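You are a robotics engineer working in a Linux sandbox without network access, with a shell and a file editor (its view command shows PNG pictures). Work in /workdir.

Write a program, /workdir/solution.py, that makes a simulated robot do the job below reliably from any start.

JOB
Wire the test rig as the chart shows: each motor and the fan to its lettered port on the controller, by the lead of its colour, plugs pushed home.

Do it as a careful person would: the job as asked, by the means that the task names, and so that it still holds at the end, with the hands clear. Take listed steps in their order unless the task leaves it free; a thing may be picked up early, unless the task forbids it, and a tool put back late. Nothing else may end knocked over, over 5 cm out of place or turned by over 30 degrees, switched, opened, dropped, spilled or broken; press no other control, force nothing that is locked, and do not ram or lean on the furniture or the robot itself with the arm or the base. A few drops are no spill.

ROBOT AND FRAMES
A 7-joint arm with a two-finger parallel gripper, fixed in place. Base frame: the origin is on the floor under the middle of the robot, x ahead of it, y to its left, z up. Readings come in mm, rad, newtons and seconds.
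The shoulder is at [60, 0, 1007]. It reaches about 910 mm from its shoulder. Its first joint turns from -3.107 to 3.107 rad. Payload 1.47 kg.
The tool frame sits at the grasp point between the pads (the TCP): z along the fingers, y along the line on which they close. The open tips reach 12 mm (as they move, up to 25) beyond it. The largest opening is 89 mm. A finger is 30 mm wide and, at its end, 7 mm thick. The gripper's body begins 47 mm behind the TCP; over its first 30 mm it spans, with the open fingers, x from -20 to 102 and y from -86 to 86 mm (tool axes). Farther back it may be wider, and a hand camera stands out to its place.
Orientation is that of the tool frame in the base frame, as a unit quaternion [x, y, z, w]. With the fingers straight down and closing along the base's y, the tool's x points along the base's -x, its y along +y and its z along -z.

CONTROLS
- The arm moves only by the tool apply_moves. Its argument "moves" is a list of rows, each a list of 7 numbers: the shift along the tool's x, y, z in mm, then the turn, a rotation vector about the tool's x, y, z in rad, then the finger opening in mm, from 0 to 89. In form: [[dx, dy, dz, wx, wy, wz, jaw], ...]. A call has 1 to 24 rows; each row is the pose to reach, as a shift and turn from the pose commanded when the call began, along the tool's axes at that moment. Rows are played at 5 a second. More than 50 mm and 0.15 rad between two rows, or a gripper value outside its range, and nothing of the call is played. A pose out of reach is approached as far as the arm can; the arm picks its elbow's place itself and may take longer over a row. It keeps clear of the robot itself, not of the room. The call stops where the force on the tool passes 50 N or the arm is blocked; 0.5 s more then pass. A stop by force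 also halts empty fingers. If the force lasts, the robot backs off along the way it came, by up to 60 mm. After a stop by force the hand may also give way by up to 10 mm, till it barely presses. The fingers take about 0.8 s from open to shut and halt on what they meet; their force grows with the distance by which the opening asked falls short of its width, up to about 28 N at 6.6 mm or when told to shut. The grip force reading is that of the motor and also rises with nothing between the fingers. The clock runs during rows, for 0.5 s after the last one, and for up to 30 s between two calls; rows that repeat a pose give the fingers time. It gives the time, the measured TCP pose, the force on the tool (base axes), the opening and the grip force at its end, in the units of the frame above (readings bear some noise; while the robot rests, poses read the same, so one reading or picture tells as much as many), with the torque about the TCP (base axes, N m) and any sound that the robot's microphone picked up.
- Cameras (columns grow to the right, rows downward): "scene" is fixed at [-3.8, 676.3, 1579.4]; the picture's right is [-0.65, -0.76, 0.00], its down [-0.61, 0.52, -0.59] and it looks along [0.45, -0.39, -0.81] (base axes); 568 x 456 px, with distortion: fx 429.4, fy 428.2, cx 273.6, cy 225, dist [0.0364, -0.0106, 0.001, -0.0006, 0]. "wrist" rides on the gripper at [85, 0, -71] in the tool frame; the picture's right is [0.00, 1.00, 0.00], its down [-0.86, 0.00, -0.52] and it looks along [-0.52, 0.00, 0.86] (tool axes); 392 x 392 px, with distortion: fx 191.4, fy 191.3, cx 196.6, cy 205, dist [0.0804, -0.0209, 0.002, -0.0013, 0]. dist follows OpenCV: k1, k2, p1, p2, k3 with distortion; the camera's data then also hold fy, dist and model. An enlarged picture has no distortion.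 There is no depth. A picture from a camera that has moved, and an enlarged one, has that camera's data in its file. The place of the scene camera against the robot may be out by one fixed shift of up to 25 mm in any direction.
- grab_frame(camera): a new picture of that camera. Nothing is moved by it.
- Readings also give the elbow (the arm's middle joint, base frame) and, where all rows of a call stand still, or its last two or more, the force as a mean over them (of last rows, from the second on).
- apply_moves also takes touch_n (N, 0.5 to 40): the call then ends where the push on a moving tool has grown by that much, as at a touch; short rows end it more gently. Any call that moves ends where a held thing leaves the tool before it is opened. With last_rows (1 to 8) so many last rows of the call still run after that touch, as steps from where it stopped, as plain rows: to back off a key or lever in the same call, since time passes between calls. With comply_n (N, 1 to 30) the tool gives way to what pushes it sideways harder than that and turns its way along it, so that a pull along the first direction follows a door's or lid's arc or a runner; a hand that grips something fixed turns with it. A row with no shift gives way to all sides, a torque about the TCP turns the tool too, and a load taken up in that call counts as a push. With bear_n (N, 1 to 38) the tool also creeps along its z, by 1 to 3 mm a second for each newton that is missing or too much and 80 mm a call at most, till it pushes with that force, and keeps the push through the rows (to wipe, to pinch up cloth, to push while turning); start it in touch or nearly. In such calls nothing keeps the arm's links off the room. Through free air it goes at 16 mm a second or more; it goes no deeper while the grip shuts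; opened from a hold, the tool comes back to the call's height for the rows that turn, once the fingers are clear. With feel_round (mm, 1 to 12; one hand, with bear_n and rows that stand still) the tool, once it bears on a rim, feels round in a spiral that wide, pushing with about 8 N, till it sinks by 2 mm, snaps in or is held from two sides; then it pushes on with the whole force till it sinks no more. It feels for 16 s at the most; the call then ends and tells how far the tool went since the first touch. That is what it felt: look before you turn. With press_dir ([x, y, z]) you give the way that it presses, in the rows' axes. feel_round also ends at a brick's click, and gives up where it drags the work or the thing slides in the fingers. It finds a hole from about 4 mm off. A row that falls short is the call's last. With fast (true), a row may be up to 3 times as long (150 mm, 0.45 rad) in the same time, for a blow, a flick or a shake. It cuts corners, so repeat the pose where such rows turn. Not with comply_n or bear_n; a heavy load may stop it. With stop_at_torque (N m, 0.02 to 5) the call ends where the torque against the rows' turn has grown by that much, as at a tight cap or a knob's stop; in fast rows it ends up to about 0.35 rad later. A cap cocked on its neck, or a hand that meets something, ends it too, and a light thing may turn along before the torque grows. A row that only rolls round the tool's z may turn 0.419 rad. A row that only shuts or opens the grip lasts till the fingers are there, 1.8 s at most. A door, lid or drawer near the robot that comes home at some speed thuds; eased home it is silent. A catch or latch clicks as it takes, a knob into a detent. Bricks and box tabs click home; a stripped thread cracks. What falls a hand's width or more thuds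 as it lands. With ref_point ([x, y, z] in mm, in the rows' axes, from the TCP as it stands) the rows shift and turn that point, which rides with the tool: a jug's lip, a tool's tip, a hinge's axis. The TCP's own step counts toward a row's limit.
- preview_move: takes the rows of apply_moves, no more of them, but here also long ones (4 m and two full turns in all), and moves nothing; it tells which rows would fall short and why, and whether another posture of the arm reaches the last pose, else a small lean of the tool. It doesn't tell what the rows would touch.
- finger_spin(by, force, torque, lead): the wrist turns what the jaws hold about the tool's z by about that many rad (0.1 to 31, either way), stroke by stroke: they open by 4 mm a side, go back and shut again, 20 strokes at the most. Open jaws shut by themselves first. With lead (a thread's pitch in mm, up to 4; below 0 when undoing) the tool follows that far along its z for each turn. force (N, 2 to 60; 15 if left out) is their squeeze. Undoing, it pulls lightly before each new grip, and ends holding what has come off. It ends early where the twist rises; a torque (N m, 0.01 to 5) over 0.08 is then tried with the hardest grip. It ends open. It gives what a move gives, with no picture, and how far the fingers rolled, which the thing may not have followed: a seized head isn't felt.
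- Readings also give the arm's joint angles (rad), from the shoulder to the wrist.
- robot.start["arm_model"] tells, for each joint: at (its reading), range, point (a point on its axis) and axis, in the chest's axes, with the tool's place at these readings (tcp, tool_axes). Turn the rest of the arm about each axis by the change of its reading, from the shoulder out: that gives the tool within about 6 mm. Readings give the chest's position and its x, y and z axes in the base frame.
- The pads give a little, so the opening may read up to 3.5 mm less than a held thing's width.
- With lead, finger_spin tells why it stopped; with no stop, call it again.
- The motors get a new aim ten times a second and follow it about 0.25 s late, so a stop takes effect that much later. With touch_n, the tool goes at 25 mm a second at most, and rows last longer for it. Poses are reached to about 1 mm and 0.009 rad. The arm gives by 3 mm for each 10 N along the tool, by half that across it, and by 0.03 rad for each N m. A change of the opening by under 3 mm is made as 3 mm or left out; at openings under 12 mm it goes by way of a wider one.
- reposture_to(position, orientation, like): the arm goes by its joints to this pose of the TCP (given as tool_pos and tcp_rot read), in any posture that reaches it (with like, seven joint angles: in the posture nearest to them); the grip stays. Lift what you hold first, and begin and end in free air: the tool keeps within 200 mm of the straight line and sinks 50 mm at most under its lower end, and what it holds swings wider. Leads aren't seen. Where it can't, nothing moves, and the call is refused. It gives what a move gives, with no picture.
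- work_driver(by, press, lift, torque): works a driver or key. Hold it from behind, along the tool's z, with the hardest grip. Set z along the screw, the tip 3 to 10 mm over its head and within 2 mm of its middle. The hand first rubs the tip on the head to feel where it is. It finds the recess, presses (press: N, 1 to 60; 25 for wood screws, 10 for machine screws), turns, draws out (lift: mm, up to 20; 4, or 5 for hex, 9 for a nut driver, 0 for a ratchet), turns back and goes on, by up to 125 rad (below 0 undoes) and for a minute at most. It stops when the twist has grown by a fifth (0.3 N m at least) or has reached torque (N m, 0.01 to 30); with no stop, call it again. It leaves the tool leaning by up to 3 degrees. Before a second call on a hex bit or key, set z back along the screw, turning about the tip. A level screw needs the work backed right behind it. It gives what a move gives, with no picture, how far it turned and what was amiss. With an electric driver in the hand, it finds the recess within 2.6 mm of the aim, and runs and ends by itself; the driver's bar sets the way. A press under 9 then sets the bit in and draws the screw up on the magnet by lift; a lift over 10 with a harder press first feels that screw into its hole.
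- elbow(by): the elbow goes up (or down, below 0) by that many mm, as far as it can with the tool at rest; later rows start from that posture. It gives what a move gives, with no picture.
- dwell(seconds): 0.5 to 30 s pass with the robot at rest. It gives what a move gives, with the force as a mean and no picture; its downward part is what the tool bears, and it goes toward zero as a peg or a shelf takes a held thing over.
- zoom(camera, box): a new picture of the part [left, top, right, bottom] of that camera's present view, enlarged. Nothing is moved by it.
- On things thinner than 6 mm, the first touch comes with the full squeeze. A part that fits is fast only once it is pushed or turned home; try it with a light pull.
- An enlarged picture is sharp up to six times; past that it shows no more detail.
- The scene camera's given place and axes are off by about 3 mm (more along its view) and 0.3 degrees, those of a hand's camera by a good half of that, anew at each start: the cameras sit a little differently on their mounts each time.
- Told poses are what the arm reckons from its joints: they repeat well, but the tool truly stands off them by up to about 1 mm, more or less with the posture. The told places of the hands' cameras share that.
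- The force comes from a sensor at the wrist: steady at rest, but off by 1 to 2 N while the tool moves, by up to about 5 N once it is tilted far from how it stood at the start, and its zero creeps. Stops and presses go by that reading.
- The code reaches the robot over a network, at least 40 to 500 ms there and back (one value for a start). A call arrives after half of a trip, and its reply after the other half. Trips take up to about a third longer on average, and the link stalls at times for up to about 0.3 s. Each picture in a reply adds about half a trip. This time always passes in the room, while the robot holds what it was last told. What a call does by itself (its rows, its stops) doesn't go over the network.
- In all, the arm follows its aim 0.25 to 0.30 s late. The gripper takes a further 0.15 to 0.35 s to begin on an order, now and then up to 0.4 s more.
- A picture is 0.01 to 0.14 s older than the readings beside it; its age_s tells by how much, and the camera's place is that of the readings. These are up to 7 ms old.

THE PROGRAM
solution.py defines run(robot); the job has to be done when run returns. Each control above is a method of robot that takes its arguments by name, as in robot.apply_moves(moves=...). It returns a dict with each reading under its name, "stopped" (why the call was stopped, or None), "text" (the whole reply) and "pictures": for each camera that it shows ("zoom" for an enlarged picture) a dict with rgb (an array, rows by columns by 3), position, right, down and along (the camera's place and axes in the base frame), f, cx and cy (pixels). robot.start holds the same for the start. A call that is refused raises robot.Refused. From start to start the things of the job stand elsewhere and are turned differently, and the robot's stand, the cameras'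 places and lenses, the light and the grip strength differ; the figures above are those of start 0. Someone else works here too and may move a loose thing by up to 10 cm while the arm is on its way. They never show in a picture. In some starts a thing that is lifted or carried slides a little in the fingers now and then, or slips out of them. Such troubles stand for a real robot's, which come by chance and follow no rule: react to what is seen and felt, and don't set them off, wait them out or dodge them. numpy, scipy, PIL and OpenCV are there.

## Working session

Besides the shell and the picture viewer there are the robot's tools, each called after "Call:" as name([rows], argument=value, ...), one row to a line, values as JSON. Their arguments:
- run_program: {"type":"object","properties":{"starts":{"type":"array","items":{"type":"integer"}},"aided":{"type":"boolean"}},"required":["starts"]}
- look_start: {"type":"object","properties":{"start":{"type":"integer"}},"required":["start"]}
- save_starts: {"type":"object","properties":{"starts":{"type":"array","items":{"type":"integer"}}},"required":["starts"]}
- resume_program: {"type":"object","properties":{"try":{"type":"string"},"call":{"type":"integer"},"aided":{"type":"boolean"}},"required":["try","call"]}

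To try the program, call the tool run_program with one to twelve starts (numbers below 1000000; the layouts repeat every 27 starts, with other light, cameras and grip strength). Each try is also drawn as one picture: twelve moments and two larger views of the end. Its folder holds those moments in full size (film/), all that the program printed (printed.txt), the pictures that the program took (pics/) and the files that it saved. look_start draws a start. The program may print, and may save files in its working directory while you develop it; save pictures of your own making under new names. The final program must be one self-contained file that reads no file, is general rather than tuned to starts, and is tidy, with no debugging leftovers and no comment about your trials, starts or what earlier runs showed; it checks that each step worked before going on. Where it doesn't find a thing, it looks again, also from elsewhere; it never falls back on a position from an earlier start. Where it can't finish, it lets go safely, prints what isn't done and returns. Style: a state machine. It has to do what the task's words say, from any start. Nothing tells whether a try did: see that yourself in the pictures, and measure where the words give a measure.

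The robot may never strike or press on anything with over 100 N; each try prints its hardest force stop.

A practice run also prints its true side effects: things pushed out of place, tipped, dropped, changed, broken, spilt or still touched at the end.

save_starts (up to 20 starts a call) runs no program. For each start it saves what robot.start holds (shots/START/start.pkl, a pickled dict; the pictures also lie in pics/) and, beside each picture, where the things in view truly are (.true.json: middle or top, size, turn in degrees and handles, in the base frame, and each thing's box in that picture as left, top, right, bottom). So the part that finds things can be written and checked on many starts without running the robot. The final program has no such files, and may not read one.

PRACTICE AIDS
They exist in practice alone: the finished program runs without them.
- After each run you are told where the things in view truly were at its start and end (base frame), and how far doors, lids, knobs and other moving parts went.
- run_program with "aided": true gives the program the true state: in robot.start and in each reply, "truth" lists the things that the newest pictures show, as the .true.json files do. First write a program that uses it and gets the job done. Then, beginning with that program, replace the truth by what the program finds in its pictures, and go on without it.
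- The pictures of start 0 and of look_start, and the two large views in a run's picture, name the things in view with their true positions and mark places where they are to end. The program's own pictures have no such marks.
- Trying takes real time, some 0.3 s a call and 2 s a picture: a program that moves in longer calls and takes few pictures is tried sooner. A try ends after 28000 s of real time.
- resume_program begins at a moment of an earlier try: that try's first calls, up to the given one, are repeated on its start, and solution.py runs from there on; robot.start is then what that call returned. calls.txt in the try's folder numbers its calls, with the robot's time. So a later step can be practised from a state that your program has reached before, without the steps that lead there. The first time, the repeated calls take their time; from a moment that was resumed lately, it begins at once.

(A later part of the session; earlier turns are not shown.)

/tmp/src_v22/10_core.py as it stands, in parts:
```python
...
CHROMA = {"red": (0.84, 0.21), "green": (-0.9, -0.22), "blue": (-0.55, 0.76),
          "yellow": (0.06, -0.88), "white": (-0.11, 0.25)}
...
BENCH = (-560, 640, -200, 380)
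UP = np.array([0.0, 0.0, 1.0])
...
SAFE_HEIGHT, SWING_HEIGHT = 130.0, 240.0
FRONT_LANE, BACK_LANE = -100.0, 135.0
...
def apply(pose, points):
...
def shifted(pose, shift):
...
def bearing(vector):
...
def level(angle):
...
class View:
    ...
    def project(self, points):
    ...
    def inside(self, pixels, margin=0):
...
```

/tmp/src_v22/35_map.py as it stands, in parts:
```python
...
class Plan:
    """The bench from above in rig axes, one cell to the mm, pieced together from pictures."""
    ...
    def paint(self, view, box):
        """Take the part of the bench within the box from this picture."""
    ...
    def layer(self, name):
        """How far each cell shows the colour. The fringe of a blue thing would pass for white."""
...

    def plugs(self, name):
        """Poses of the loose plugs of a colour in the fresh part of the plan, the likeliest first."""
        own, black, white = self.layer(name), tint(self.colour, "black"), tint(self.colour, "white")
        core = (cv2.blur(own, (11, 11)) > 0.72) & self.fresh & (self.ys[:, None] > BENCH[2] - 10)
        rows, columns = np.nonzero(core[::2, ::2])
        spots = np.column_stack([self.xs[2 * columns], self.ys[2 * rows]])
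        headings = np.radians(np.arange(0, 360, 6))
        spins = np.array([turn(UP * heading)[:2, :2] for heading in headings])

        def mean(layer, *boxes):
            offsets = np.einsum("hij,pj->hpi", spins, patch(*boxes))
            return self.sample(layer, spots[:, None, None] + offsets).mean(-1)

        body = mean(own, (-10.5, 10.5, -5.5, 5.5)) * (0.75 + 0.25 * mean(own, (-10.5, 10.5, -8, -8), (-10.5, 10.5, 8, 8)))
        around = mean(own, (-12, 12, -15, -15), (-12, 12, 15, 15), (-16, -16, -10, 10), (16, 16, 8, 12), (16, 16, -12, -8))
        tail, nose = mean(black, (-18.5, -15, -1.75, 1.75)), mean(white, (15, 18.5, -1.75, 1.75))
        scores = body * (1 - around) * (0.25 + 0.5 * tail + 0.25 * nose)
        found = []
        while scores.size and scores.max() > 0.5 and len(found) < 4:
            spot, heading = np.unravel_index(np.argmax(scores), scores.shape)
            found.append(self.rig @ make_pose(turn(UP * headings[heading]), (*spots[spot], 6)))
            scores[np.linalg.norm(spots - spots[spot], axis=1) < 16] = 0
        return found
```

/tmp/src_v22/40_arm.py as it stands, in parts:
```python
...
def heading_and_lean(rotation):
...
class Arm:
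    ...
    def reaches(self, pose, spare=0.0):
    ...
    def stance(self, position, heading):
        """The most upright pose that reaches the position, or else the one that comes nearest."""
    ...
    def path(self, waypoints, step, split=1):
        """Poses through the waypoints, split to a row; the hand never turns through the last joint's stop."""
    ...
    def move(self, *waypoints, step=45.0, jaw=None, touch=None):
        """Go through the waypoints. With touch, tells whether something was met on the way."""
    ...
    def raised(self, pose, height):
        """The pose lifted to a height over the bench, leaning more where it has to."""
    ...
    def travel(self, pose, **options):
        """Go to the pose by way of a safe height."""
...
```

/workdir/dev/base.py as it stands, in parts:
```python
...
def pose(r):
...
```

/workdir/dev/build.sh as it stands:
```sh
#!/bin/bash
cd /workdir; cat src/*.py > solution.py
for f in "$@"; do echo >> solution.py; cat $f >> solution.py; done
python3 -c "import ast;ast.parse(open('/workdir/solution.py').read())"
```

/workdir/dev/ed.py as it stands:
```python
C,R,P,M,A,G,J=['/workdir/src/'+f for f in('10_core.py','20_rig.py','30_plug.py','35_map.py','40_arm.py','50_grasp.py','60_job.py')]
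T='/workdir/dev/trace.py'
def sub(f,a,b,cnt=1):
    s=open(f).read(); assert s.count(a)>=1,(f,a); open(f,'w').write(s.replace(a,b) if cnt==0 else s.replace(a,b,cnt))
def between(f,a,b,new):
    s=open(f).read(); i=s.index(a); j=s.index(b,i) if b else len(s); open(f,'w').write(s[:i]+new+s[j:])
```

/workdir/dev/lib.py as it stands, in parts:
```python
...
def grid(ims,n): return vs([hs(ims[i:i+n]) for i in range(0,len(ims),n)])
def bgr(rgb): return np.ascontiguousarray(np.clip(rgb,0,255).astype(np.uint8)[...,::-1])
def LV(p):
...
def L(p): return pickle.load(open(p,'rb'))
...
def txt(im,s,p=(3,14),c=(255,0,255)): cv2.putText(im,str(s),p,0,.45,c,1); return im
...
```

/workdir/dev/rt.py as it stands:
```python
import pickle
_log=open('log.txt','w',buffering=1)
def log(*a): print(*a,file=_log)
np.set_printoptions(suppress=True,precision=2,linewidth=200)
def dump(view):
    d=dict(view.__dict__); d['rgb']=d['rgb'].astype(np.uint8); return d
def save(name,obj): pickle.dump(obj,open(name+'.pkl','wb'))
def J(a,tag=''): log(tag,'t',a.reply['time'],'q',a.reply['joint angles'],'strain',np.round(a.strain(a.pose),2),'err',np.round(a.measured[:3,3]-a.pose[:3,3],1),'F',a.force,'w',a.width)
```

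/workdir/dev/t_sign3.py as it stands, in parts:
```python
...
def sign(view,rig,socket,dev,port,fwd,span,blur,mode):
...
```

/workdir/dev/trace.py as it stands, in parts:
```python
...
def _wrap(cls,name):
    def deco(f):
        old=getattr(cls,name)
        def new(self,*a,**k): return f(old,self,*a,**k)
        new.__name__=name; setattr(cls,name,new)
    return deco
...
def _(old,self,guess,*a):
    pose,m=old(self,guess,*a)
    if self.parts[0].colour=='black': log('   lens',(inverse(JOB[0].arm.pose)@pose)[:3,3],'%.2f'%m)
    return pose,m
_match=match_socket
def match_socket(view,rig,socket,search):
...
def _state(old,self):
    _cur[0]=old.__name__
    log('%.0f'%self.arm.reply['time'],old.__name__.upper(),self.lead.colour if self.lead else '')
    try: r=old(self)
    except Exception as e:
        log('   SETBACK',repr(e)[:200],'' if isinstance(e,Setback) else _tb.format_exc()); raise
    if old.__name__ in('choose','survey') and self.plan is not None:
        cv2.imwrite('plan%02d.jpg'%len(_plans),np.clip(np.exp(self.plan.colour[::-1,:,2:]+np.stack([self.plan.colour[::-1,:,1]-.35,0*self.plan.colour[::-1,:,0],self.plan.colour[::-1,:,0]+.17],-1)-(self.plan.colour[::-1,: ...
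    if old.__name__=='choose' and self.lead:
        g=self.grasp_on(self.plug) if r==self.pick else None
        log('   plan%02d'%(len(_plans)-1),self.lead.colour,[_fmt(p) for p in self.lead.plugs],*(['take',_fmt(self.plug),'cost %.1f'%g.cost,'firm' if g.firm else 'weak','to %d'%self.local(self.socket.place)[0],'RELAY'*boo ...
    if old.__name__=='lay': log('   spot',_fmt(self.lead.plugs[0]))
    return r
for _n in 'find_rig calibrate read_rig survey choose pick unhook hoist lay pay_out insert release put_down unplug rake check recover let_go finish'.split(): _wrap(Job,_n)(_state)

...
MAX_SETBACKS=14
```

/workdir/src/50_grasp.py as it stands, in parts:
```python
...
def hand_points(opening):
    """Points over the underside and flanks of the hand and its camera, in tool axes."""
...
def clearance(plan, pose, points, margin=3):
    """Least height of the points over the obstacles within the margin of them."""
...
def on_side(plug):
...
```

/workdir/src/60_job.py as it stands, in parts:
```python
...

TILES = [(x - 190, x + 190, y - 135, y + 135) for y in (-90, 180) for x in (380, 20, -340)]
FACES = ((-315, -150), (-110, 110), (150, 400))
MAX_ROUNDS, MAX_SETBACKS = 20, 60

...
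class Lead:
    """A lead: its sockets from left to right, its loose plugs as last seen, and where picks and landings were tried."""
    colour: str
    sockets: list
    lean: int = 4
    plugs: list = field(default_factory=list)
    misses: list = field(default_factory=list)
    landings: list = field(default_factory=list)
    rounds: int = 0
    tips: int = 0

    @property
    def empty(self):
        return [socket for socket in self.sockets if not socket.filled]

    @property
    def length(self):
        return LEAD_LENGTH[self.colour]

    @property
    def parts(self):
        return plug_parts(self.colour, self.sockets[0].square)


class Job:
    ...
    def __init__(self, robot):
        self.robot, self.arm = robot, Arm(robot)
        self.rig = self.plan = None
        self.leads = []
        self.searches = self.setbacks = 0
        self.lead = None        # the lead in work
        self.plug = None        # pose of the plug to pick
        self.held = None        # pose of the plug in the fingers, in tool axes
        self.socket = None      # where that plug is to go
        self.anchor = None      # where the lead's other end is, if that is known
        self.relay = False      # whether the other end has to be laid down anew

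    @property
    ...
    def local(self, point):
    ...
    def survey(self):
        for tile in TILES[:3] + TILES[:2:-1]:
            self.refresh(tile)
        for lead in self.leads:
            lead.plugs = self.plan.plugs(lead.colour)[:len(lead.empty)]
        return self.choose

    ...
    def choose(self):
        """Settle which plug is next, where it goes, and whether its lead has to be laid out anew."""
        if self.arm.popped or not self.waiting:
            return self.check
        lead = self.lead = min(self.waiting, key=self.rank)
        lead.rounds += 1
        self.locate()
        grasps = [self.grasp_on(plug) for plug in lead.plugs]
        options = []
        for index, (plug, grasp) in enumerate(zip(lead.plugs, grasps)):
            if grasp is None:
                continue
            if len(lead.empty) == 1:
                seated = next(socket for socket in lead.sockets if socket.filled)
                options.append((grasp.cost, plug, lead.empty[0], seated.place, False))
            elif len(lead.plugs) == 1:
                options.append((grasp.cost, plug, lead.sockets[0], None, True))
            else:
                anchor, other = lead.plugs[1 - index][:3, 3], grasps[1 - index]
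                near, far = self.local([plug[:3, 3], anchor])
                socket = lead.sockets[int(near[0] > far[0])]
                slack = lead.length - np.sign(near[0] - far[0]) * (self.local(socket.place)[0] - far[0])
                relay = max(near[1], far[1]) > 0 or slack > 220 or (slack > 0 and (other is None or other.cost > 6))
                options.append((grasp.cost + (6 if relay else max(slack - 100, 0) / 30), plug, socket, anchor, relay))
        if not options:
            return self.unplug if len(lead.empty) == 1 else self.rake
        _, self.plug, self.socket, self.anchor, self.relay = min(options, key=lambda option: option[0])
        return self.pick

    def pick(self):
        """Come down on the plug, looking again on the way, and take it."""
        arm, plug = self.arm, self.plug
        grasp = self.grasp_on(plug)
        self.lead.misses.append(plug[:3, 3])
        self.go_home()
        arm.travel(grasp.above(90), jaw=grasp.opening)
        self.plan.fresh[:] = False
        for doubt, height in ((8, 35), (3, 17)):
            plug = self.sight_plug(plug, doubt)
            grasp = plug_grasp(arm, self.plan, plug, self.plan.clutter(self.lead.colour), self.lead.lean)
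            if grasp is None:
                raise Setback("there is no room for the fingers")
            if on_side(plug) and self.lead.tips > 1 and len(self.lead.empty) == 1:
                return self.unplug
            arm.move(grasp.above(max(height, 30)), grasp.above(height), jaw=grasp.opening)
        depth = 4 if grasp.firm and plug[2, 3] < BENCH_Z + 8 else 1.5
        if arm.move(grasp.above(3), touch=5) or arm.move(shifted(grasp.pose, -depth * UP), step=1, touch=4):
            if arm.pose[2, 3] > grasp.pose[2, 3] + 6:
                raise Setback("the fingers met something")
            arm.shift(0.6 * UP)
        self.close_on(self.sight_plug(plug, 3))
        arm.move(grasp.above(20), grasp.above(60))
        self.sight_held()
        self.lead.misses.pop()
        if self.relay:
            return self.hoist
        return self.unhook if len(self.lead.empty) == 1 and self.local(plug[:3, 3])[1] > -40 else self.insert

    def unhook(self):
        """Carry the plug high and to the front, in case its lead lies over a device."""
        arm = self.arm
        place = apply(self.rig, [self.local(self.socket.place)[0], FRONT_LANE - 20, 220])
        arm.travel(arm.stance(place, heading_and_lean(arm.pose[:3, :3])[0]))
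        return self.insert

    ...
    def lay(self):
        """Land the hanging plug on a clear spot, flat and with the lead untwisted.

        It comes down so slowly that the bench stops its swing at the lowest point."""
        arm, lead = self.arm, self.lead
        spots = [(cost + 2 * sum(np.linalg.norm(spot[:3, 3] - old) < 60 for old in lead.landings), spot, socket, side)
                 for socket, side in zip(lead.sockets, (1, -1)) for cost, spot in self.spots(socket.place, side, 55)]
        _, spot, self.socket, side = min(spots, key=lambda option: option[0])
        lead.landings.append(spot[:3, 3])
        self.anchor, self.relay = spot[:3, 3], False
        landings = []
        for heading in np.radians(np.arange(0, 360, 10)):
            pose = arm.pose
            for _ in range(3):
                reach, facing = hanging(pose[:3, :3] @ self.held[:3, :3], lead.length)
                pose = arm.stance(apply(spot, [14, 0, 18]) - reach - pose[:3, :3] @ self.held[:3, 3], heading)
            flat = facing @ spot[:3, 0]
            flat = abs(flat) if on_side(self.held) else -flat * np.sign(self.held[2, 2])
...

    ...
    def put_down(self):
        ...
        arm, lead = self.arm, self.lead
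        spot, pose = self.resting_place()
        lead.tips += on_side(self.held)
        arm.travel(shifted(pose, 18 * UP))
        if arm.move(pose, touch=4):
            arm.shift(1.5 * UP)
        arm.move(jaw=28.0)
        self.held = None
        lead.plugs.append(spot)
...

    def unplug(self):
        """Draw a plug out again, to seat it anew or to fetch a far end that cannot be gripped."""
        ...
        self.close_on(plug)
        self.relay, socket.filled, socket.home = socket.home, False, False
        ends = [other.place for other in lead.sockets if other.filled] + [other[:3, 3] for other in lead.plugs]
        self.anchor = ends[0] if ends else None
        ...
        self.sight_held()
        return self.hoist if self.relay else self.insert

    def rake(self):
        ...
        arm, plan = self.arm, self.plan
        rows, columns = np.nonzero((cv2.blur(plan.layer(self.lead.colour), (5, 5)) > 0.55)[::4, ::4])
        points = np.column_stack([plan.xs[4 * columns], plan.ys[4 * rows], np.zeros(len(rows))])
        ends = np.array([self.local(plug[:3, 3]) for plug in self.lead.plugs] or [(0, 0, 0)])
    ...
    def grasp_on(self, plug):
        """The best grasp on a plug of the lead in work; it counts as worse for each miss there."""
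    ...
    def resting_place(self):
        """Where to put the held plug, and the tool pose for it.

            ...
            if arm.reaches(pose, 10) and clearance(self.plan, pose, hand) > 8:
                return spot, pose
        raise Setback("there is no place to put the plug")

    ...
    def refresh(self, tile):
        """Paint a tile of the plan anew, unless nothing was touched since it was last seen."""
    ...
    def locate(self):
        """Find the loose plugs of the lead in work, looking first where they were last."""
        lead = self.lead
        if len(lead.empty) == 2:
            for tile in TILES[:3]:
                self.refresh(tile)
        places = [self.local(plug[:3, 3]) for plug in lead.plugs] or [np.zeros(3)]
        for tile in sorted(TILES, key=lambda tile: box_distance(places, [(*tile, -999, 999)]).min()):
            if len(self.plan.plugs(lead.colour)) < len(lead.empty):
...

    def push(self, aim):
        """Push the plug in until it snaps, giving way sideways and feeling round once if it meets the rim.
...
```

View /workdir/v/a.png

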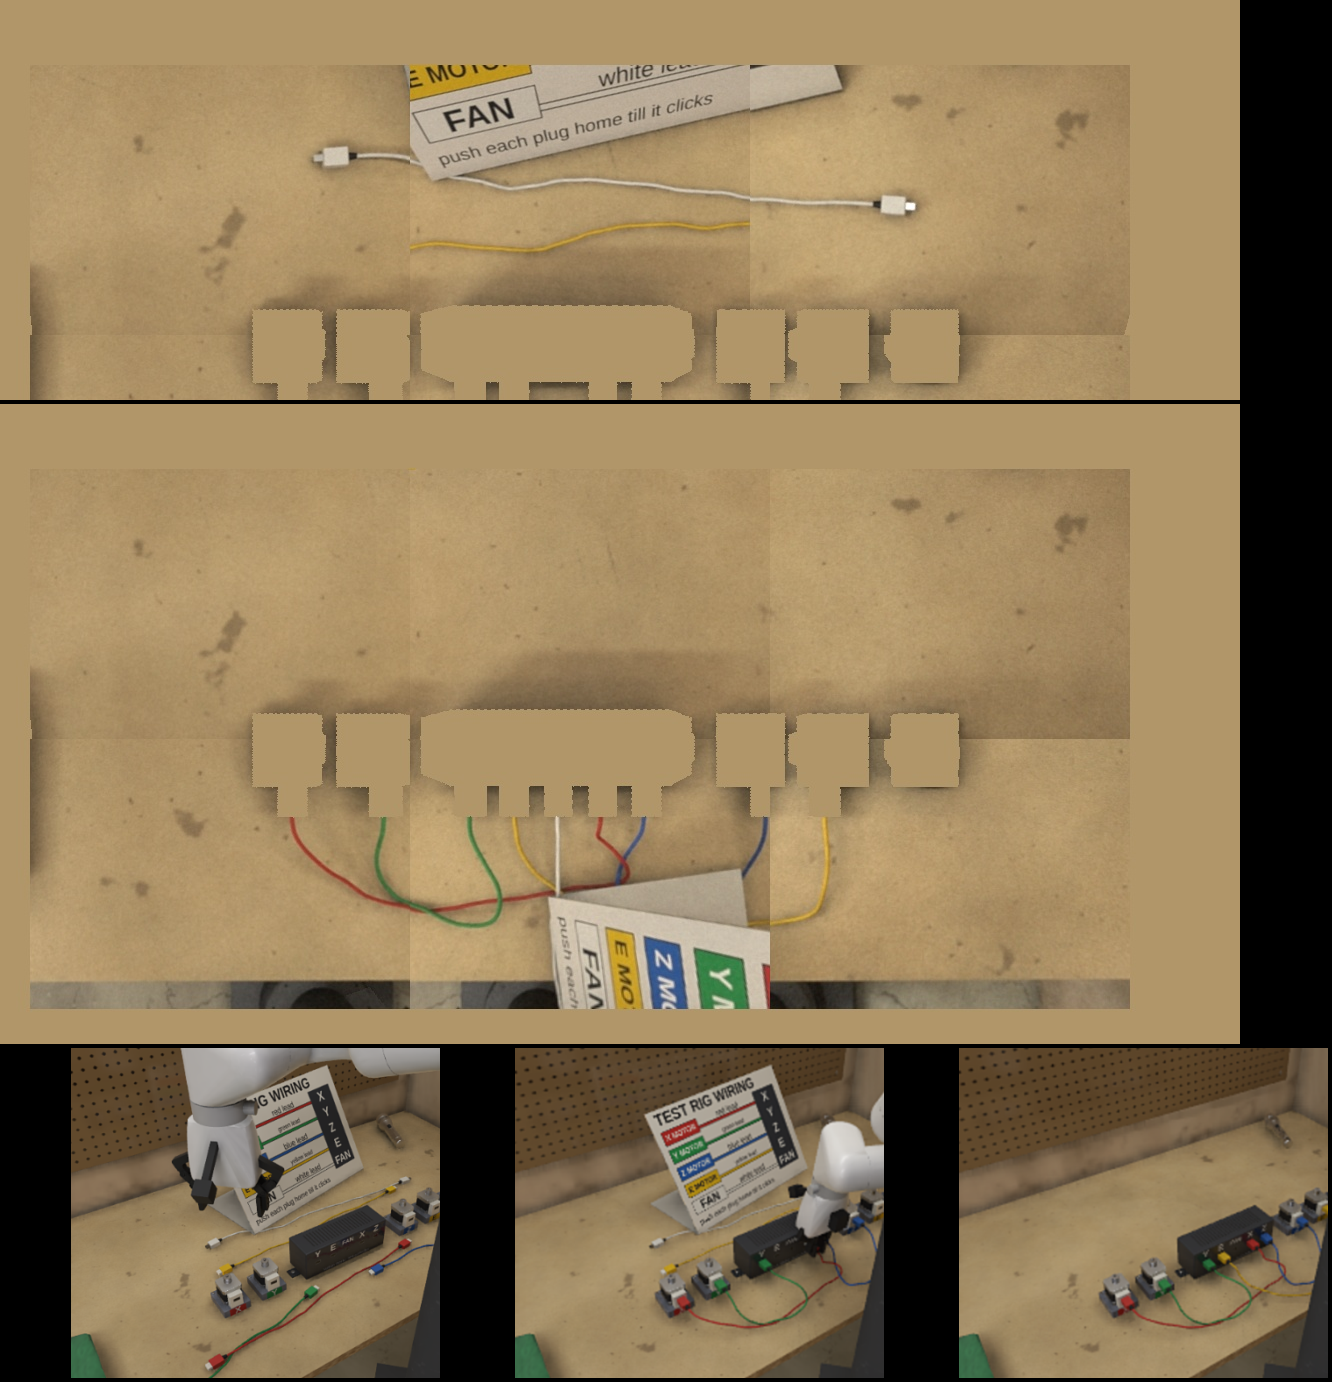

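```bash
cd /workdir; python3 - <<'E'
exec(open('/workdir/dev/lib.py').read())
TR=L('dev/rigs_true.pkl'); rig=TR[23]
r='runs/023_start50/'
P=apply(rig,[-115,205,5]); ims=[]
for p in sorted(glob.glob(r+'pics/*.png')):
    n=int(os.path.basename(p)[:3])
    v=LV(p); q=v.project(P)
    if v.inside(q,10) and (P-v.origin)@v.pose[:3,2]>50 and len(ims)<12:
        s=np.linalg.norm(v.project(P+v.pose[:3,0]*45)-q)
        M=np.array([[200/s,0,200-q[0]*200/s],[0,200/s,200-q[1]*200/s]])
        ims.append(txt(cv2.warpAffine(bgr(v.rgb),M,(400,400),flags=cv2.INTER_CUBIC),os.path.basename(p)))
cv2.imwrite('v/a.png',grid(ims,4))
E
python3 - <<'E'
import json,glob
for s in range(27):
    for f in glob.glob(f'/workdir/shots/{s}/pics/*.true.json')+glob.glob(f'/workdir/shots/{s}/*.true.json'):
        d=json.load(open(f))
        d=d if isinstance(d,list) else d.get('things',d)
        for t in d:
            if 'chart' in json.dumps(t): print(s,f[-20:],t)
E
```

```text
13 /000_wrist.true.json {'name': 'wiring chart', 'centre': [677.0, 516.0, 873.0], 'size': [420.0, 193.0, 265.0], 'yaw': -37.0, 'tilt': 0, 'foot_top_z': [740.0, 1005.0], 'box': [192, 157, 405, 365]}
13 /000_scene.true.json {'name': 'wiring chart', 'centre': [677.0, 516.0, 873.0], 'size': [420.0, 193.0, 265.0], 'yaw': -37.0, 'tilt': 0, 'foot_top_z': [740.0, 1005.0], 'box': [-1, 55, 249, 281]}
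17 /000_wrist.true.json {'name': 'wiring chart', 'centre': [498.0, -614.0, 873.0], 'size': [420.0, 193.0, 265.0], 'yaw': -142.0, 'tilt': 0, 'foot_top_z': [740.0, 1005.0], 'box': [-14, 132, 169, 352]}
17 /000_scene.true.json {'name': 'wiring chart', 'centre': [498.0, -614.0, 873.0], 'size': [420.0, 193.0, 265.0], 'yaw': -142.0, 'tilt': 0, 'foot_top_z': [740.0, 1005.0], 'box': [306, -10, 553, 247]}
21 /000_wrist.true.json {'name': 'wiring chart', 'centre': [629.0, 563.0, 873.0], 'size': [420.0, 193.0, 265.0], 'yaw': -39.0, 'tilt': 0, 'foot_top_z': [740.0, 1005.0], 'box': [235, 107, 405, 359]}
21 /000_scene.true.json {'name': 'wiring chart', 'centre': [629.0, 563.0, 873.0], 'size': [420.0, 193.0, 265.0], 'yaw': -39.0, 'tilt': 0, 'foot_top_z': [740.0, 1005.0], 'box': [13, 45, 192, 261]}
```

View /workdir/v/a.png

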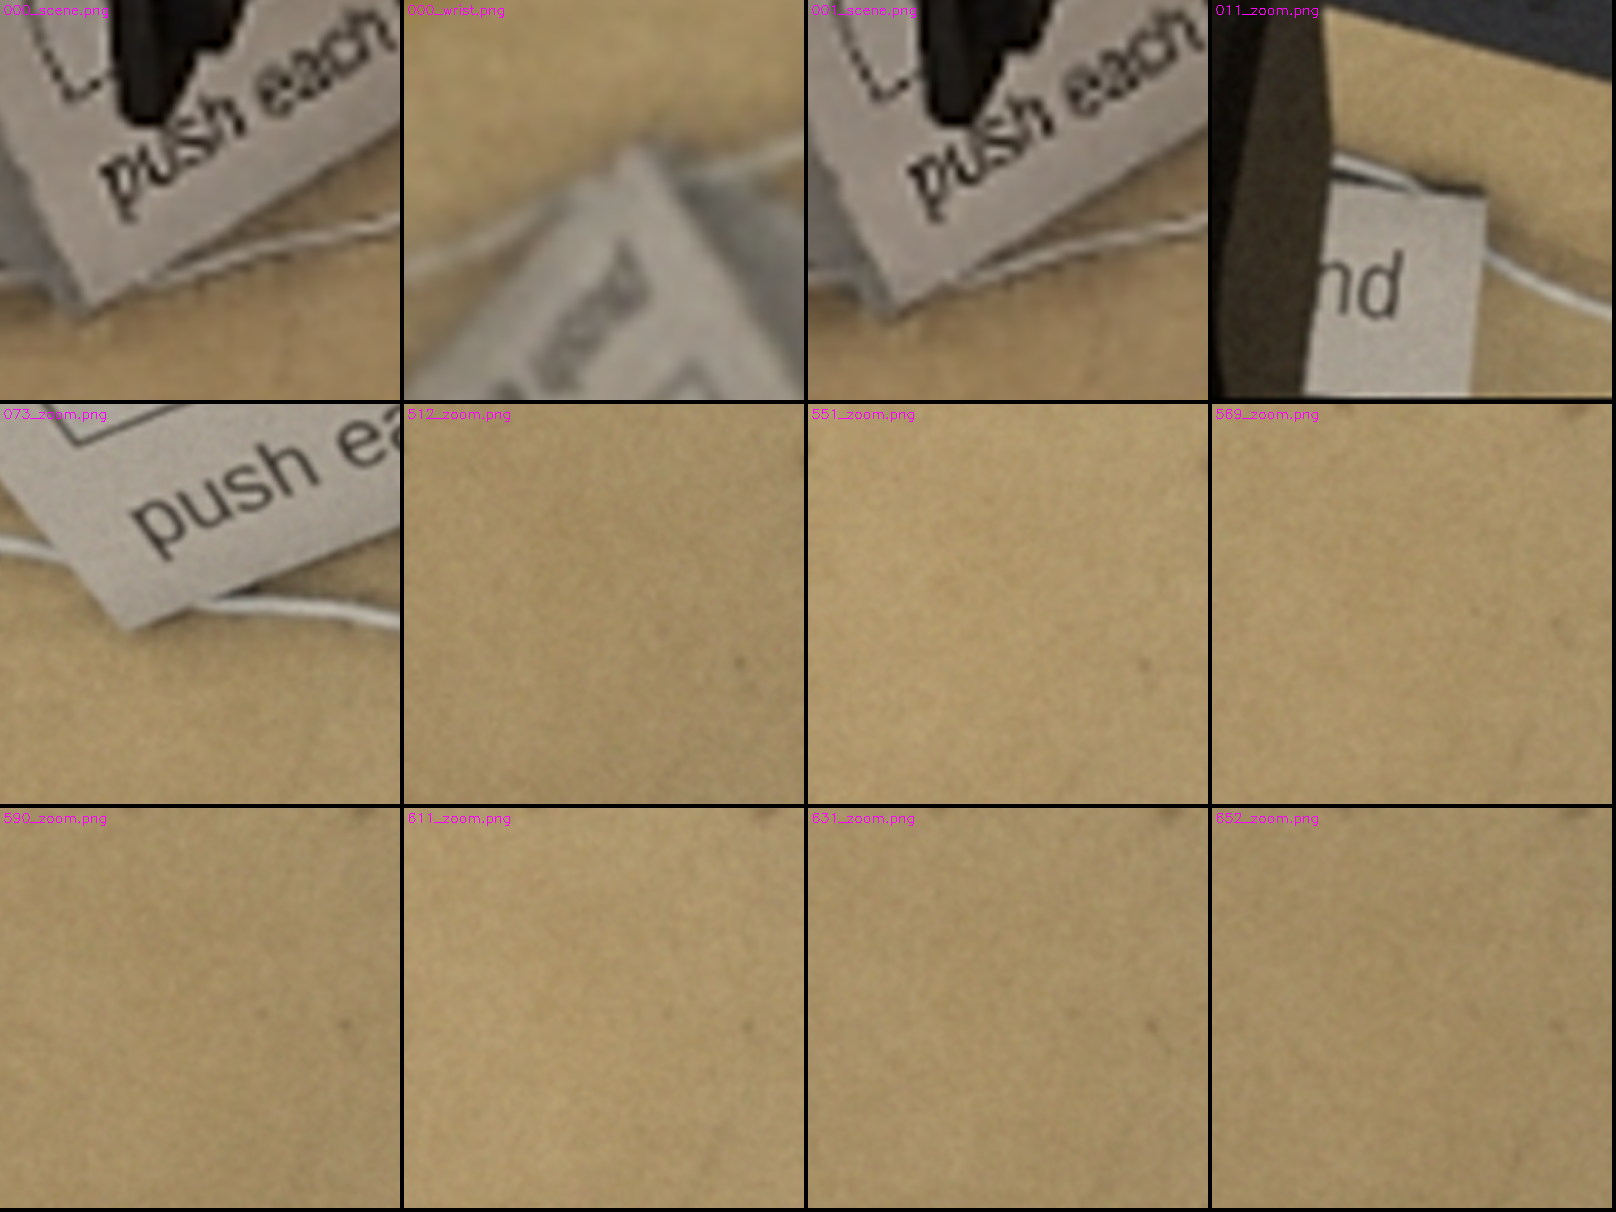

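```bash
cd /workdir; python3 - <<'E'
exec(open('/workdir/dev/lib.py').read())
best={}
for r in sorted(glob.glob('runs/*_start*')):
    if os.path.exists(r+'/plan00.jpg') and int(r[5:8])>=16 and r[5:8] not in('021','018','019'): best[int(r.split('start')[1])%27]=r
print(sorted(set(range(27))-set(best)))
ims=[txt(cv2.resize(cv2.imread(best[k]+'/plan00.jpg')[60:330,30:1130],None,fx=.48,fy=.48,interpolation=cv2.INTER_AREA),k) for k in sorted(best)]
cv2.imwrite('v/a.png',grid(ims,3))
E
```

```text
[6]
```

View /workdir/v/a.png

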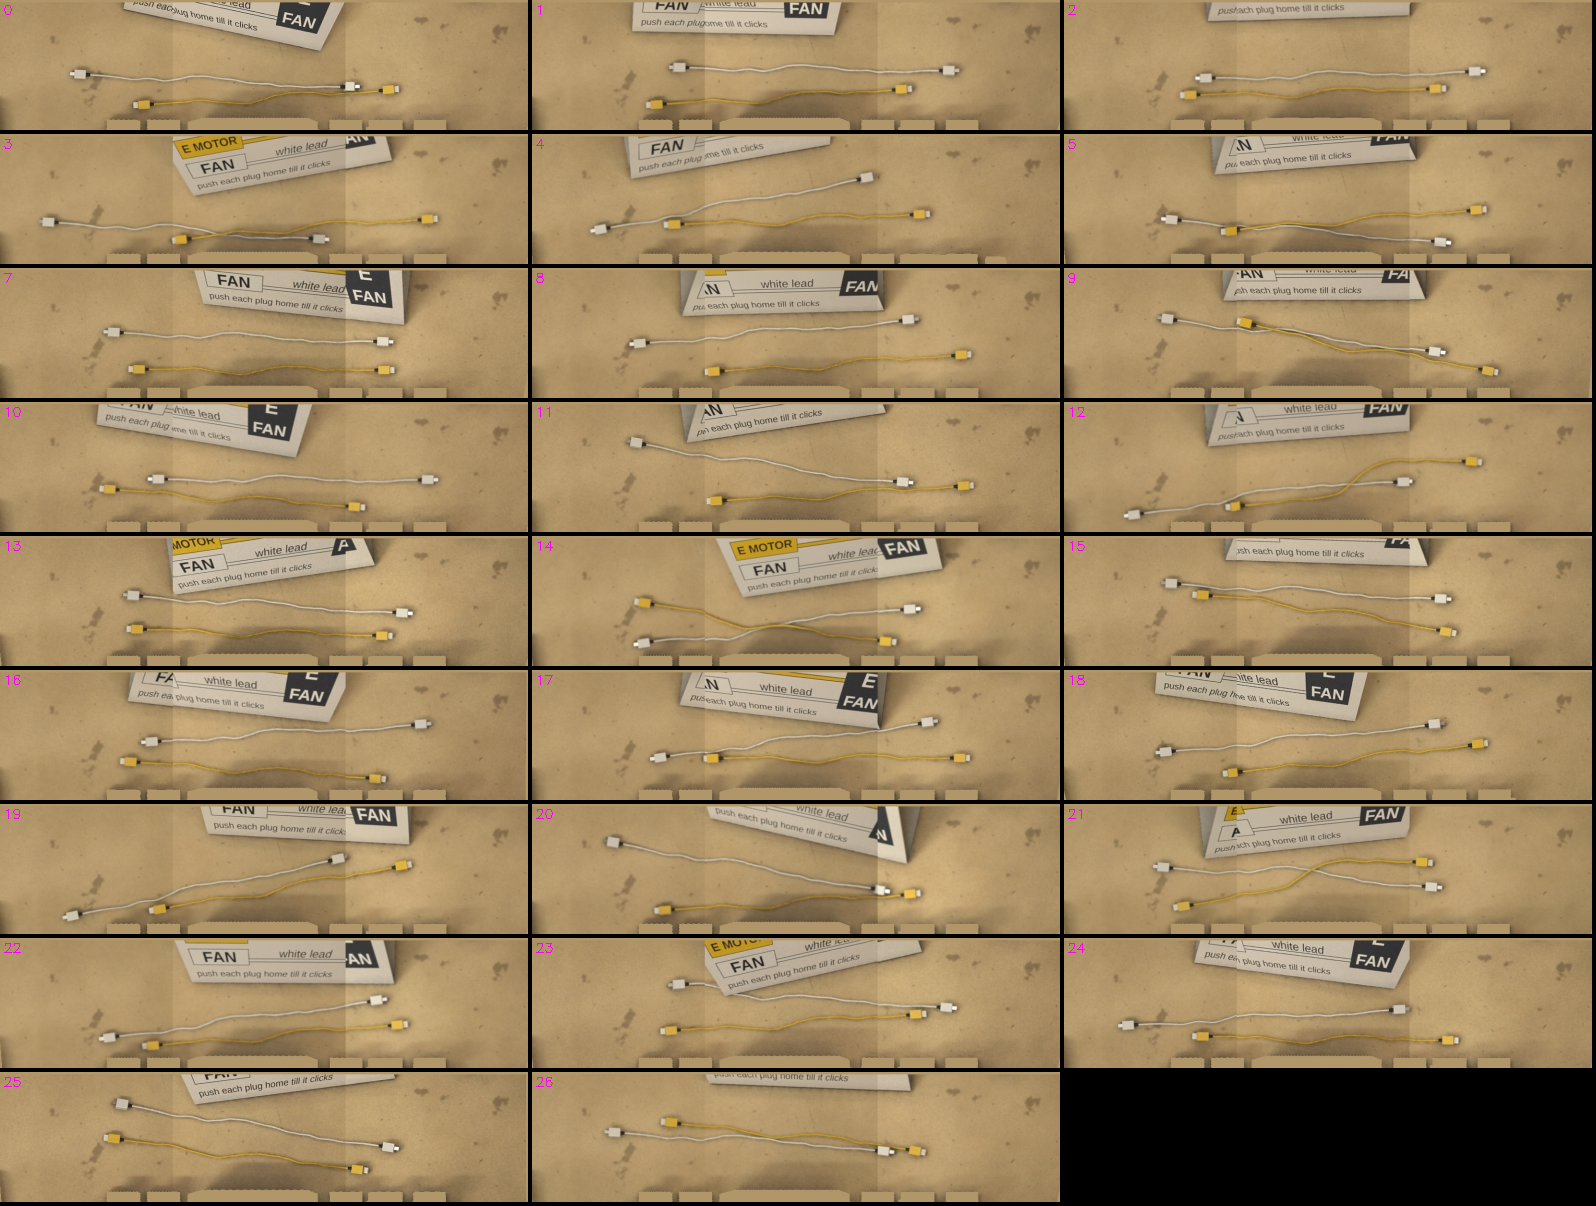

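```bash
cd /workdir; python3 - <<'E'
exec(open('dev/ed.py').read())
sub(M,'''    def plugs(self, name):''','''    def snag(self, name):
        """Where a lead of the colour runs up to a large thing, under whose edge it may be caught; or None."""
        gap = ndimage.distance_transform_edt(~self.bulk)
        pieces, count = ndimage.label((self.layer(name) > 0.5) & (gap > 3) & self.fresh, np.ones((3, 3)))
        long = 1 + np.flatnonzero(ndimage.maximum(gap, pieces, np.arange(1, count + 1)) > 25)
        rows, columns = np.nonzero(np.isin(pieces, long) & (gap < 8))
        return np.array([self.xs[columns].mean(), self.ys[rows].mean(), 0]) if len(rows) else None

    def plugs(self, name):''')
E
cat > dev/t_snag.py <<'E'
exec(open('/workdir/dev/lib.py').read())
TR=L('dev/rigs_true.pkl')
def survey(run):
    s=int(run.split('start')[1]); rig=TR[s%27]; plan=Plan(rig,[])
    t=[float(l.split()[0]) for l in open(run+'/log.txt') if ' SURVEY' in l or ' CHOOSE' in l][:2]
    calls=[l.split() for l in open(run+'/calls.txt')]; zs=[c for c in calls if c[3]=='zoom']
    idx=[i for i,c in enumerate(zs) if float(c[1])<t[1]+.6][-6:]
    z=sorted(glob.glob(run+'/pics/*zoom*.png'))
    for i,tile in zip(idx,TILES[:3]+TILES[:2:-1]): plan.paint(LV(z[i]),tile)
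    return plan
if __name__=='__main__':
  for run in sorted(glob.glob('runs/02[023]_*')+glob.glob('runs/01[67]_*')):
    plan=survey(run); t=time.time()
    print(run,int(run.split('start')[1])%27,[(c,np.round(p)) for c in CHROMA for p in [plan.snag(c)] if p is not None],[len(plan.plugs(c)) for c in CHROMA])
E
python3 dev/t_snag.py; grep rake runs/023_start50/joints.txt | awk '{print $11,$12,$13}' | awk '$3<775' | head -20
```

```text
runs/016_start2 2 [('white', array([-526., -200.,    0.]))] [2, 2, 2, 2, 2]
runs/016_start7 7 [('white', array([-525., -202.,    0.]))] [2, 2, 2, 2, 2]
runs/017_start0 0 [('white', array([-526., -200.,    0.]))] [2, 2, 2, 2, 2]
runs/017_start10 10 [('yellow', array([-138.,  125.,    0.])), ('white', array([-181., -106.,    0.]))] [0, 0, 0, 0, 0]
runs/017_start16 16 [('white', array([-526., -200.,    0.]))] [2, 2, 2, 2, 2]
runs/017_start25 25 [('white', array([-523., -198.,    0.]))] [2, 2, 2, 2, 2]
runs/020_start28 1 [('white', array([-523., -199.,    0.]))] [2, 2, 2, 2, 2]
runs/020_start30 3 [] [2, 2, 2, 2, 2]
runs/020_start31 4 [('white', array([-523., -197.,    0.]))] [2, 2, 2, 2, 2]
runs/020_start32 5 [('red', array([178., -64.,   0.])), ('yellow', array([-96., 130.,   0.])), ('white', array([ -27., -142.,    0.]))] [0, 0, 0, 0, 0]
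runs/020_start35 8 [('white', array([-523., -198.,    0.]))] [2, 2, 2, 2, 2]
runs/020_start36 9 [('white', array([-526., -199.,    0.]))] [2, 2, 2, 2, 2]
runs/020_start38 11 [('white', array([-525., -201.,    0.]))] [2, 2, 2, 2, 2]
runs/020_start43 16 [('white', array([-526., -200.,    0.]))] [2, 2, 2, 2, 2]
runs/022_start39 12 [('white', array([-522., -196.,    0.]))] [2, 2, 2, 2, 2]
runs/022_start40 13 [('white', array([-526., -200.,    0.]))] [2, 2, 2, 2, 2]
runs/022_start41 14 [('white', array([-524., -201.,    0.]))] [2, 2, 2, 2, 2]
runs/022_start42 15 [('white', array([-523., -198.,    0.]))] [2, 2, 2, 2, 2]
runs/022_start44 17 [('white', array([106., 152.,   0.]))] [2, 2, 2, 2, 2]
runs/022_start45 18 [('white', array([-526., -199.,    0.]))] [2, 2, 2, 2, 2]
runs/022_start46 19 [('white', array([-522., -196.,    0.]))] [2, 2, 2, 2, 2]
runs/022_start47 20 [('white', array([268., 300.,   0.]))] [2, 2, 2, 2, 2]
runs/022_start55 1 [('white', array([-523., -199.,    0.]))] [2, 2, 2, 2, 2]
runs/022_start65 11 [('white', array([-527., -202.,    0.]))] [2, 2, 2, 2, 2]
runs/023_start48 21 [('white', array([-523., -198.,    0.]))] [2, 2, 2, 2, 2]
runs/023_start49 22 [('white', array([-526., -201.,    0.]))] [2, 2, 2, 2, 2]
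runs/023_start50 23 [('white', array([-199.,  132.,    0.]))] [2, 2, 2, 2, 2]
runs/023_start51 24 [('blue', array([ 167., -124.,    0.])), ('yellow', array([-104.,  112.,    0.])), ('white', array([-61., -12.,   0.]))] [0, 0, 0, 0, 0]
runs/023_start52 25 [('white', array([-523., -198.,    0.]))] [2, 2, 2, 2, 2]
runs/023_start53 26 [('red', array([ 100., -157.,    0.])), ('green', array([-185., -158.,    0.])), ('yellow', array([-135.,  205.,    0.])), ('white', array([-138.,  -79.,    0.]))] [1, 0, 0, 0, 1]
runs/023_start54 0 [('white', array([-526., -201.,    0.]))] [2, 2, 2, 2, 2]
runs/023_start56 2 [('white', array([-526., -201.,    0.]))] [2, 2, 2, 2, 2]
runs/023_start57 3 [] [2, 2, 2, 2, 2]
runs/023_start58 4 [('white', array([-523., -199.,    0.]))] [2, 2, 2, 2, 2]
runs/023_start59 5 [('white', array([-526., -199.,    0.]))] [2, 2, 2, 2, 2]
runs/023_start72 18 [('white', array([-526., -200.,    0.]))] [2, 2, 2, 2, 2]
332.0 85.0 764.0
332.0 87.0 765.0
408.0 163.0 764.0
196.0 224.0 764.0
196.0 224.0 766.0
272.0 299.0 765.0
329.0 90.0 763.0
330.0 90.0 765.0
405.0 166.0 765.0
330.0 88.0 762.0
331.0 88.0 764.0
336.0 94.0 764.0
198.0 222.0 761.0
198.0 221.0 763.0
204.0 227.0 762.0
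330.0 86.0 762.0
331.0 87.0 765.0
407.0 163.0 764.0
331.0 89.0 762.0
330.0 88.0 765.0
```

```bash
cd /workdir; python3 - <<'E'
exec(open('dev/ed.py').read())
between(M,'    def snag(self, name):','    def plugs(self, name):','''    def cable(self, name):
        """Mask of what shows of a lead, short of the bench's pale edge."""
        return (cv2.blur(self.layer(name), (3, 3)) > 0.5) & self.fresh & (self.ys[:, None] > BENCH[2] + 8)

    def snags(self, name):
        """Places where a lead runs up to a large thing, under whose edge it may be caught."""
        gap = ndimage.distance_transform_edt(~self.bulk)
        pieces, count = ndimage.label(self.cable(name) & (gap > 3), np.ones((3, 3)))
        long = 1 + np.flatnonzero(ndimage.maximum(gap, pieces, np.arange(1, count + 1)) > 40)
        rows, columns = np.nonzero(np.isin(pieces, long) & (gap < 8))
        return np.column_stack([self.xs[columns], self.ys[rows], np.zeros(len(rows))])

''')
s=open('dev/t_snag.py').read()
s=s.replace("idx=[i for i,c in enumerate(zs) if float(c[1])<t[1]+.6][-6:]","idx=[i for i,c in enumerate(zs) if float(c[1])>t[0]+1][:6]")
s=s.replace("[(c,np.round(p)) for c in CHROMA for p in [plan.snag(c)] if p is not None]","[(c,len(p),p.min(0),p.max(0)) for c in CHROMA for p in [plan.snags(c)] if len(p)]")
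open('dev/t_snag.py','w').write(s)
E
python3 dev/t_snag.py | grep -v '\[\] \[2, 2, 2, 2, 2\]'
```

```text
runs/022_start39 12 [('white', 21, array([-522., -191.,    0.]), array([-518., -187.,    0.]))] [2, 2, 2, 2, 2]
runs/022_start44 17 [('white', 100, array([168., 192.,   0.]), array([198., 199.,   0.]))] [2, 2, 2, 2, 2]
runs/022_start46 19 [('white', 16, array([-521., -191.,    0.]), array([-518., -188.,    0.]))] [2, 2, 2, 2, 2]
runs/023_start50 23 [('white', 55, array([-160.,  200.,    0.]), array([-87., 224.,   0.]))] [2, 2, 2, 2, 2]
```

```bash
cd /workdir; python3 - <<'E'
exec(open('dev/ed.py').read())
sub(M,"(self.ys[:, None] > BENCH[2] + 8)","(self.ys[:, None] > BENCH[2] + 20)")
sub(J,"for y in (-90, 180) for x in (380, 20, -340)]","\n         for x, y in ((380, -90), (20, -90), (-340, -90), (-340, 180), (20, 180), (380, 180))]")
sub(J,"y + 135) \n","y + 135)\n")
sub(J,"for tile in TILES[:3] + TILES[:2:-1]:","for tile in TILES:")
sub(J,"    tips: int = 0\n","    tips: int = 0\n    drags: int = 0\n")
sub(J,"        self.relay = False      # whether the other end has to be laid down anew\n","        self.errand = None      # the state that follows the pick\n")
between(J,'        """Settle which plug is next','    def pick(self):','''        """Settle which plug is next, where it goes, and whether its lead has to be freed or laid out anew."""
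        if self.arm.popped or not self.waiting:
            return self.check
        lead = self.lead = min(self.waiting, key=self.rank)
        lead.rounds += 1
        self.locate()
        grasps = [self.grasp_on(plug) for plug in lead.plugs]
        snags = self.plan.snags(lead.colour)
        options = []
        for index, (plug, grasp) in enumerate(zip(lead.plugs, grasps)):
            if grasp is None:
                continue
            near = self.local(plug[:3, 3])
            if len(lead.empty) == 1:
                seated = next(socket for socket in lead.sockets if socket.filled)
                errand = self.unhook if near[1] > -40 else self.insert
                options.append((grasp.cost, plug, lead.empty[0], seated.place, errand))
            elif len(snags) and lead.drags < MAX_DRAGS:
                way = np.linalg.norm(snags - near, axis=1).min()
                options.append((grasp.cost + way / 15, plug, lead.sockets[0], None, self.draw_clear))
            elif len(lead.plugs) == 1:
                options.append((grasp.cost, plug, lead.sockets[0], None, self.hoist))
            else:
                anchor, other = lead.plugs[1 - index][:3, 3], grasps[1 - index]
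                far = self.local(anchor)
                socket = lead.sockets[int(near[0] > far[0])]
                slack = lead.length - np.sign(near[0] - far[0]) * (self.local(socket.place)[0] - far[0])
                if max(near[1], far[1]) > 0 or slack > 220 or (slack > 0 and (other is None or other.cost > 6)):
                    options.append((grasp.cost + 6, plug, socket, anchor, self.hoist))
                else:
                    options.append((grasp.cost + max(slack - 100, 0) / 30, plug, socket, anchor, self.insert))
        if not options:
            return self.unplug if len(lead.empty) == 1 else self.rake
        _, self.plug, self.socket, self.anchor, self.errand = min(options, key=lambda option: option[0])
        return self.pick

''')
between(J,'        if self.relay:\n            return self.hoist','    def unhook(self):','''        return self.errand

    def draw_clear(self):
        """Draw the lead out from under the edge of a large thing: keep the plug low and set it down in the open."""
        arm, plug = self.arm, self.arm.pose @ self.held
        _, depth, height = self.local(plug[:3, 3])
        self.lead.drags += 1
        for lane, run in itertools.product((105, 120, 135, 150) if depth > 35 else (FRONT_LANE,), (60, 20, -20)):
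            shift = run * level(bearing(plug[:3, 0])) + (lane - depth) * self.rig[:3, 1] + (6 - height) * UP
            pose = shifted(arm.pose, shift)
            if arm.reaches(pose, 10) and clearance(self.plan, pose, hand_points(28.0)) > 8:
                arm.move(shifted(pose, 18 * UP), step=15)
                self.set_down(pose)
                return self.choose
        return self.hoist

''')
sub(J,"        self.anchor, self.relay = spot[:3, 3], False\n","        self.anchor = spot[:3, 3]\n")
between(J,'        arm, lead = self.arm, self.lead\n        spot, pose = self.resting_place()','    def unplug(self):','''        pose = self.resting_place()
        self.lead.tips += on_side(self.held)
        self.arm.travel(shifted(pose, 18 * UP))
        self.set_down(pose)
        return self.choose

''')
sub(J,"                return spot, pose\n","                return pose\n")
sub(J,'"""Where to put the held plug, and the tool pose for it.','"""Tool pose that sets the held plug on the bench.')
sub(J,"        self.relay, socket.filled, socket.home = socket.home, False, False\n","        errand = self.hoist if socket.home else self.insert\n        socket.filled = socket.home = False\n")
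sub(J,"        return self.hoist if self.relay else self.insert\n","        return errand\n")
sub(J,'''    def push(self, aim):''','''    def set_down(self, pose):
        """Lower the held plug to the bench at this tool pose, let go of it, and go up."""
        arm = self.arm
        if arm.move(pose, touch=4):
            arm.shift(1.5 * UP)
        arm.move(jaw=28.0)
        self.lead.plugs.append(pose @ self.held)
        self.held = None
        arm.shift(-30 * pose[:3, 2], step=15)
        arm.move(arm.stance(arm.raised(arm.pose, SAFE_HEIGHT)[:3, 3], heading_and_lean(pose[:3, :3])[0]))

    def push(self, aim):''')
between(J,"        if len(lead.empty) == 2:\n            for tile in TILES[:3]:","        for tile in sorted(TILES",'''        places = np.array([self.local(plug[:3, 3]) for plug in lead.plugs] or [np.zeros(3)])
        if len(lead.empty) == 2:
            for tile in TILES if places[:, 1].max() > 35 else TILES[:3]:
                self.refresh(tile)
''')
sub(J,"np.nonzero((cv2.blur(plan.layer(self.lead.colour), (5, 5)) > 0.55)[::4, ::4])","np.nonzero(ndimage.binary_erosion(plan.cable(self.lead.colour))[::3, ::3])")
sub(J,"plan.xs[4 * columns], plan.ys[4 * rows]","plan.xs[3 * columns], plan.ys[3 * rows]")
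sub(J,"MAX_ROUNDS, MAX_SETBACKS = 20, 60","MAX_ROUNDS, MAX_DRAGS, MAX_SETBACKS = 20, 3, 60")
sub(T,"'RELAY'*bool(self.relay)]","{'hoist':'RELAY','draw_clear':'SNAG'}.get(self.errand.__name__,'')]")
sub(T,"pick unhook hoist","pick draw_clear unhook hoist")
sub(T,"new.__name__=name;","new.__name__=name;")
s=open('dev/t_snag.py').read().replace("TILES[:3]+TILES[:2:-1]","TILES"); open('dev/t_snag.py','w').write(s)
E
grep -n relay src/*.py; dev/build.sh dev/rt.py dev/trace.py; cat dev/brief.sh; for s in 52 53 56 58 59; do grep -n "MISS" runs/023_start$s/log.txt | cut -c1-330; done
```

```text
#!/bin/bash
# compact log: states on one line per round
for r in "$@"; do echo "== $r"; python3 - "$r" <<'P'
import sys,re
out='';
for l in open(f'/workdir/runs/{sys.argv[1]}/log.txt'):
    l=l.rstrip(); w=l.split()
    if not w: continue
    if re.match(r'\d+ [A-Z_]+',l):
        if w[1]=='CHOOSE': out+='\n'+w[0]
        elif w[1] not in('PICK','PAY_OUT','RELEASE','INSERT','LAY'): out+=' '+w[1]
    elif w[0].startswith('plan'):
        m=re.search(r'take \((\S+) (\S+) \S+ (h\S+).*cost (.*)',l)
        out+=' %s %s n%d '%(w[0][4:],w[1],l.split(']')[0].count('('))+('(%d %d %s) %s'%(float(m[1]),float(m[2]),m[3],m[4].strip()) if m else '')
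    elif w[0]=='PUSH': out+=' '+w[1]+'f'*('felt' in l)+('' if w[1]=='HIT' and w[2]=='True' else ' '+l[l.index('aim'):])
    elif w[0]=='width' and not 17<float(w[1])<18.7: out+=' w'+w[1]
    elif w[0]=='spot': out+=' spot(%s %s)'%(w[1][1:-2],w[2][:-2])
    elif w[0] in('SETBACK','!!','FORCE','unwind'): out+=' <'+' '.join(w[1:]).replace('Setback(','').replace('None ','').replace('out of reach, approached as far as the arm can','OOR')[:80]+'>'
    elif w[0].startswith('fit') and w[1] in('held','seat') and float(w[2])<.8: out+=' [%s %s %s]'%tuple(w[:3])
print(out.strip())
P
done
151:   PUSH MISS False white socket [ 0.1  0.3 39.5] aim 0.5 felt err [-0.7 -6.6  3.7] F [  1.   9. -12.] [(13, 9.6), (6, 4.8), (13, 4.7), (20, 4.4), (23, 4.1), (-9, 6.6), 't24']
110:   PUSH MISS False yellow socket [-40.   -0.   40.4] aim 0.5 felt err [-1.2 -9.5 -4.2] F [-0.  0.  0.] [(7, 7.5), (13, 7.4), (9, 5.8), (13, 5.7), (17, 5.1), (20, 4.3), (21, 3.6), (0, 9.5), 't30']
162:   PUSH MISS False yellow socket [274.8   0.1  39.2] aim 0.5 felt err [ -1.6 -14.    3.5] F [-0. -0.  0.] [(7, 6.6), (11, 6.4), (14, 6.1), (1, 1.5), (6, 1.4), (10, 1.2), (13, 1.1), (15, 1.1), (19, 0.9), (21, 0.7), (23, 0.6), (0, 14.0), 't24']
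46:   PUSH MISS False green socket [-79.9  -0.1  39.1] aim 0.5 felt err [ -5.8 -11.3   6. ] F [-0.  0. -0.] [(7, 7.0), (11, 6.8), (15, 6.7), (7, 7.5), (15, 7.4), (0, 11.3), 't24']
42:   PUSH MISS False red socket [40.   0.3 39.3] aim 0.5  err [  1.6 -15.7  -0.5] F [ 0.  1. -1.] [(5, 6.4), (8, 5.0), (12, 4.1), (14, 4.0), (20, 3.6), (22, 2.8), (-1, 15.7), 't13']
44:   PUSH MISS False red socket [40.   0.3 39.3] aim 2.5  err [  0.7 -14.9   1.3] F [ 0.  0. -1.] [(6, 6.0), (8, 4.9), (10, 4.3), (15, 3.1), (16, 1.6), (22, 0.8), (0, 14.9), 't12']
143:   PUSH MISS False white socket [-0.1  0.4 39.2] aim 0.5 felt err [ 1.  -4.8  3.5] F [ 11.  17. -14.] [(10, 7.7), (4, 3.6), (11, 3.5), (17, 3.4), (23, 3.2), (-17, 4.8), 't26']
43:   PUSH MISS False green socket [-79.9  -0.   39.2] aim 0.5 felt err [ -1.9 -14.8   3.4] F [-0. -0. -0.] [(7, 6.6), (11, 6.4), (17, 6.2), (2, 3.5), (7, 3.4), (10, 3.3), (15, 3.0), (19, 2.8), (23, 2.5), (0, 14.8), 't21']
45:   PUSH MISS False green socket [-79.9  -0.   39.2] aim 2.5 felt err [ -1.5 -14.6   4.5] F [-0. -0. -0.] [(6, 6.4), (10, 6.2), (16, 6.0), (1, 3.2), (8, 3.1), (12, 2.9), (15, 2.7), (18, 2.7), (23, 2.2), (0, 14.6), 't21']
```

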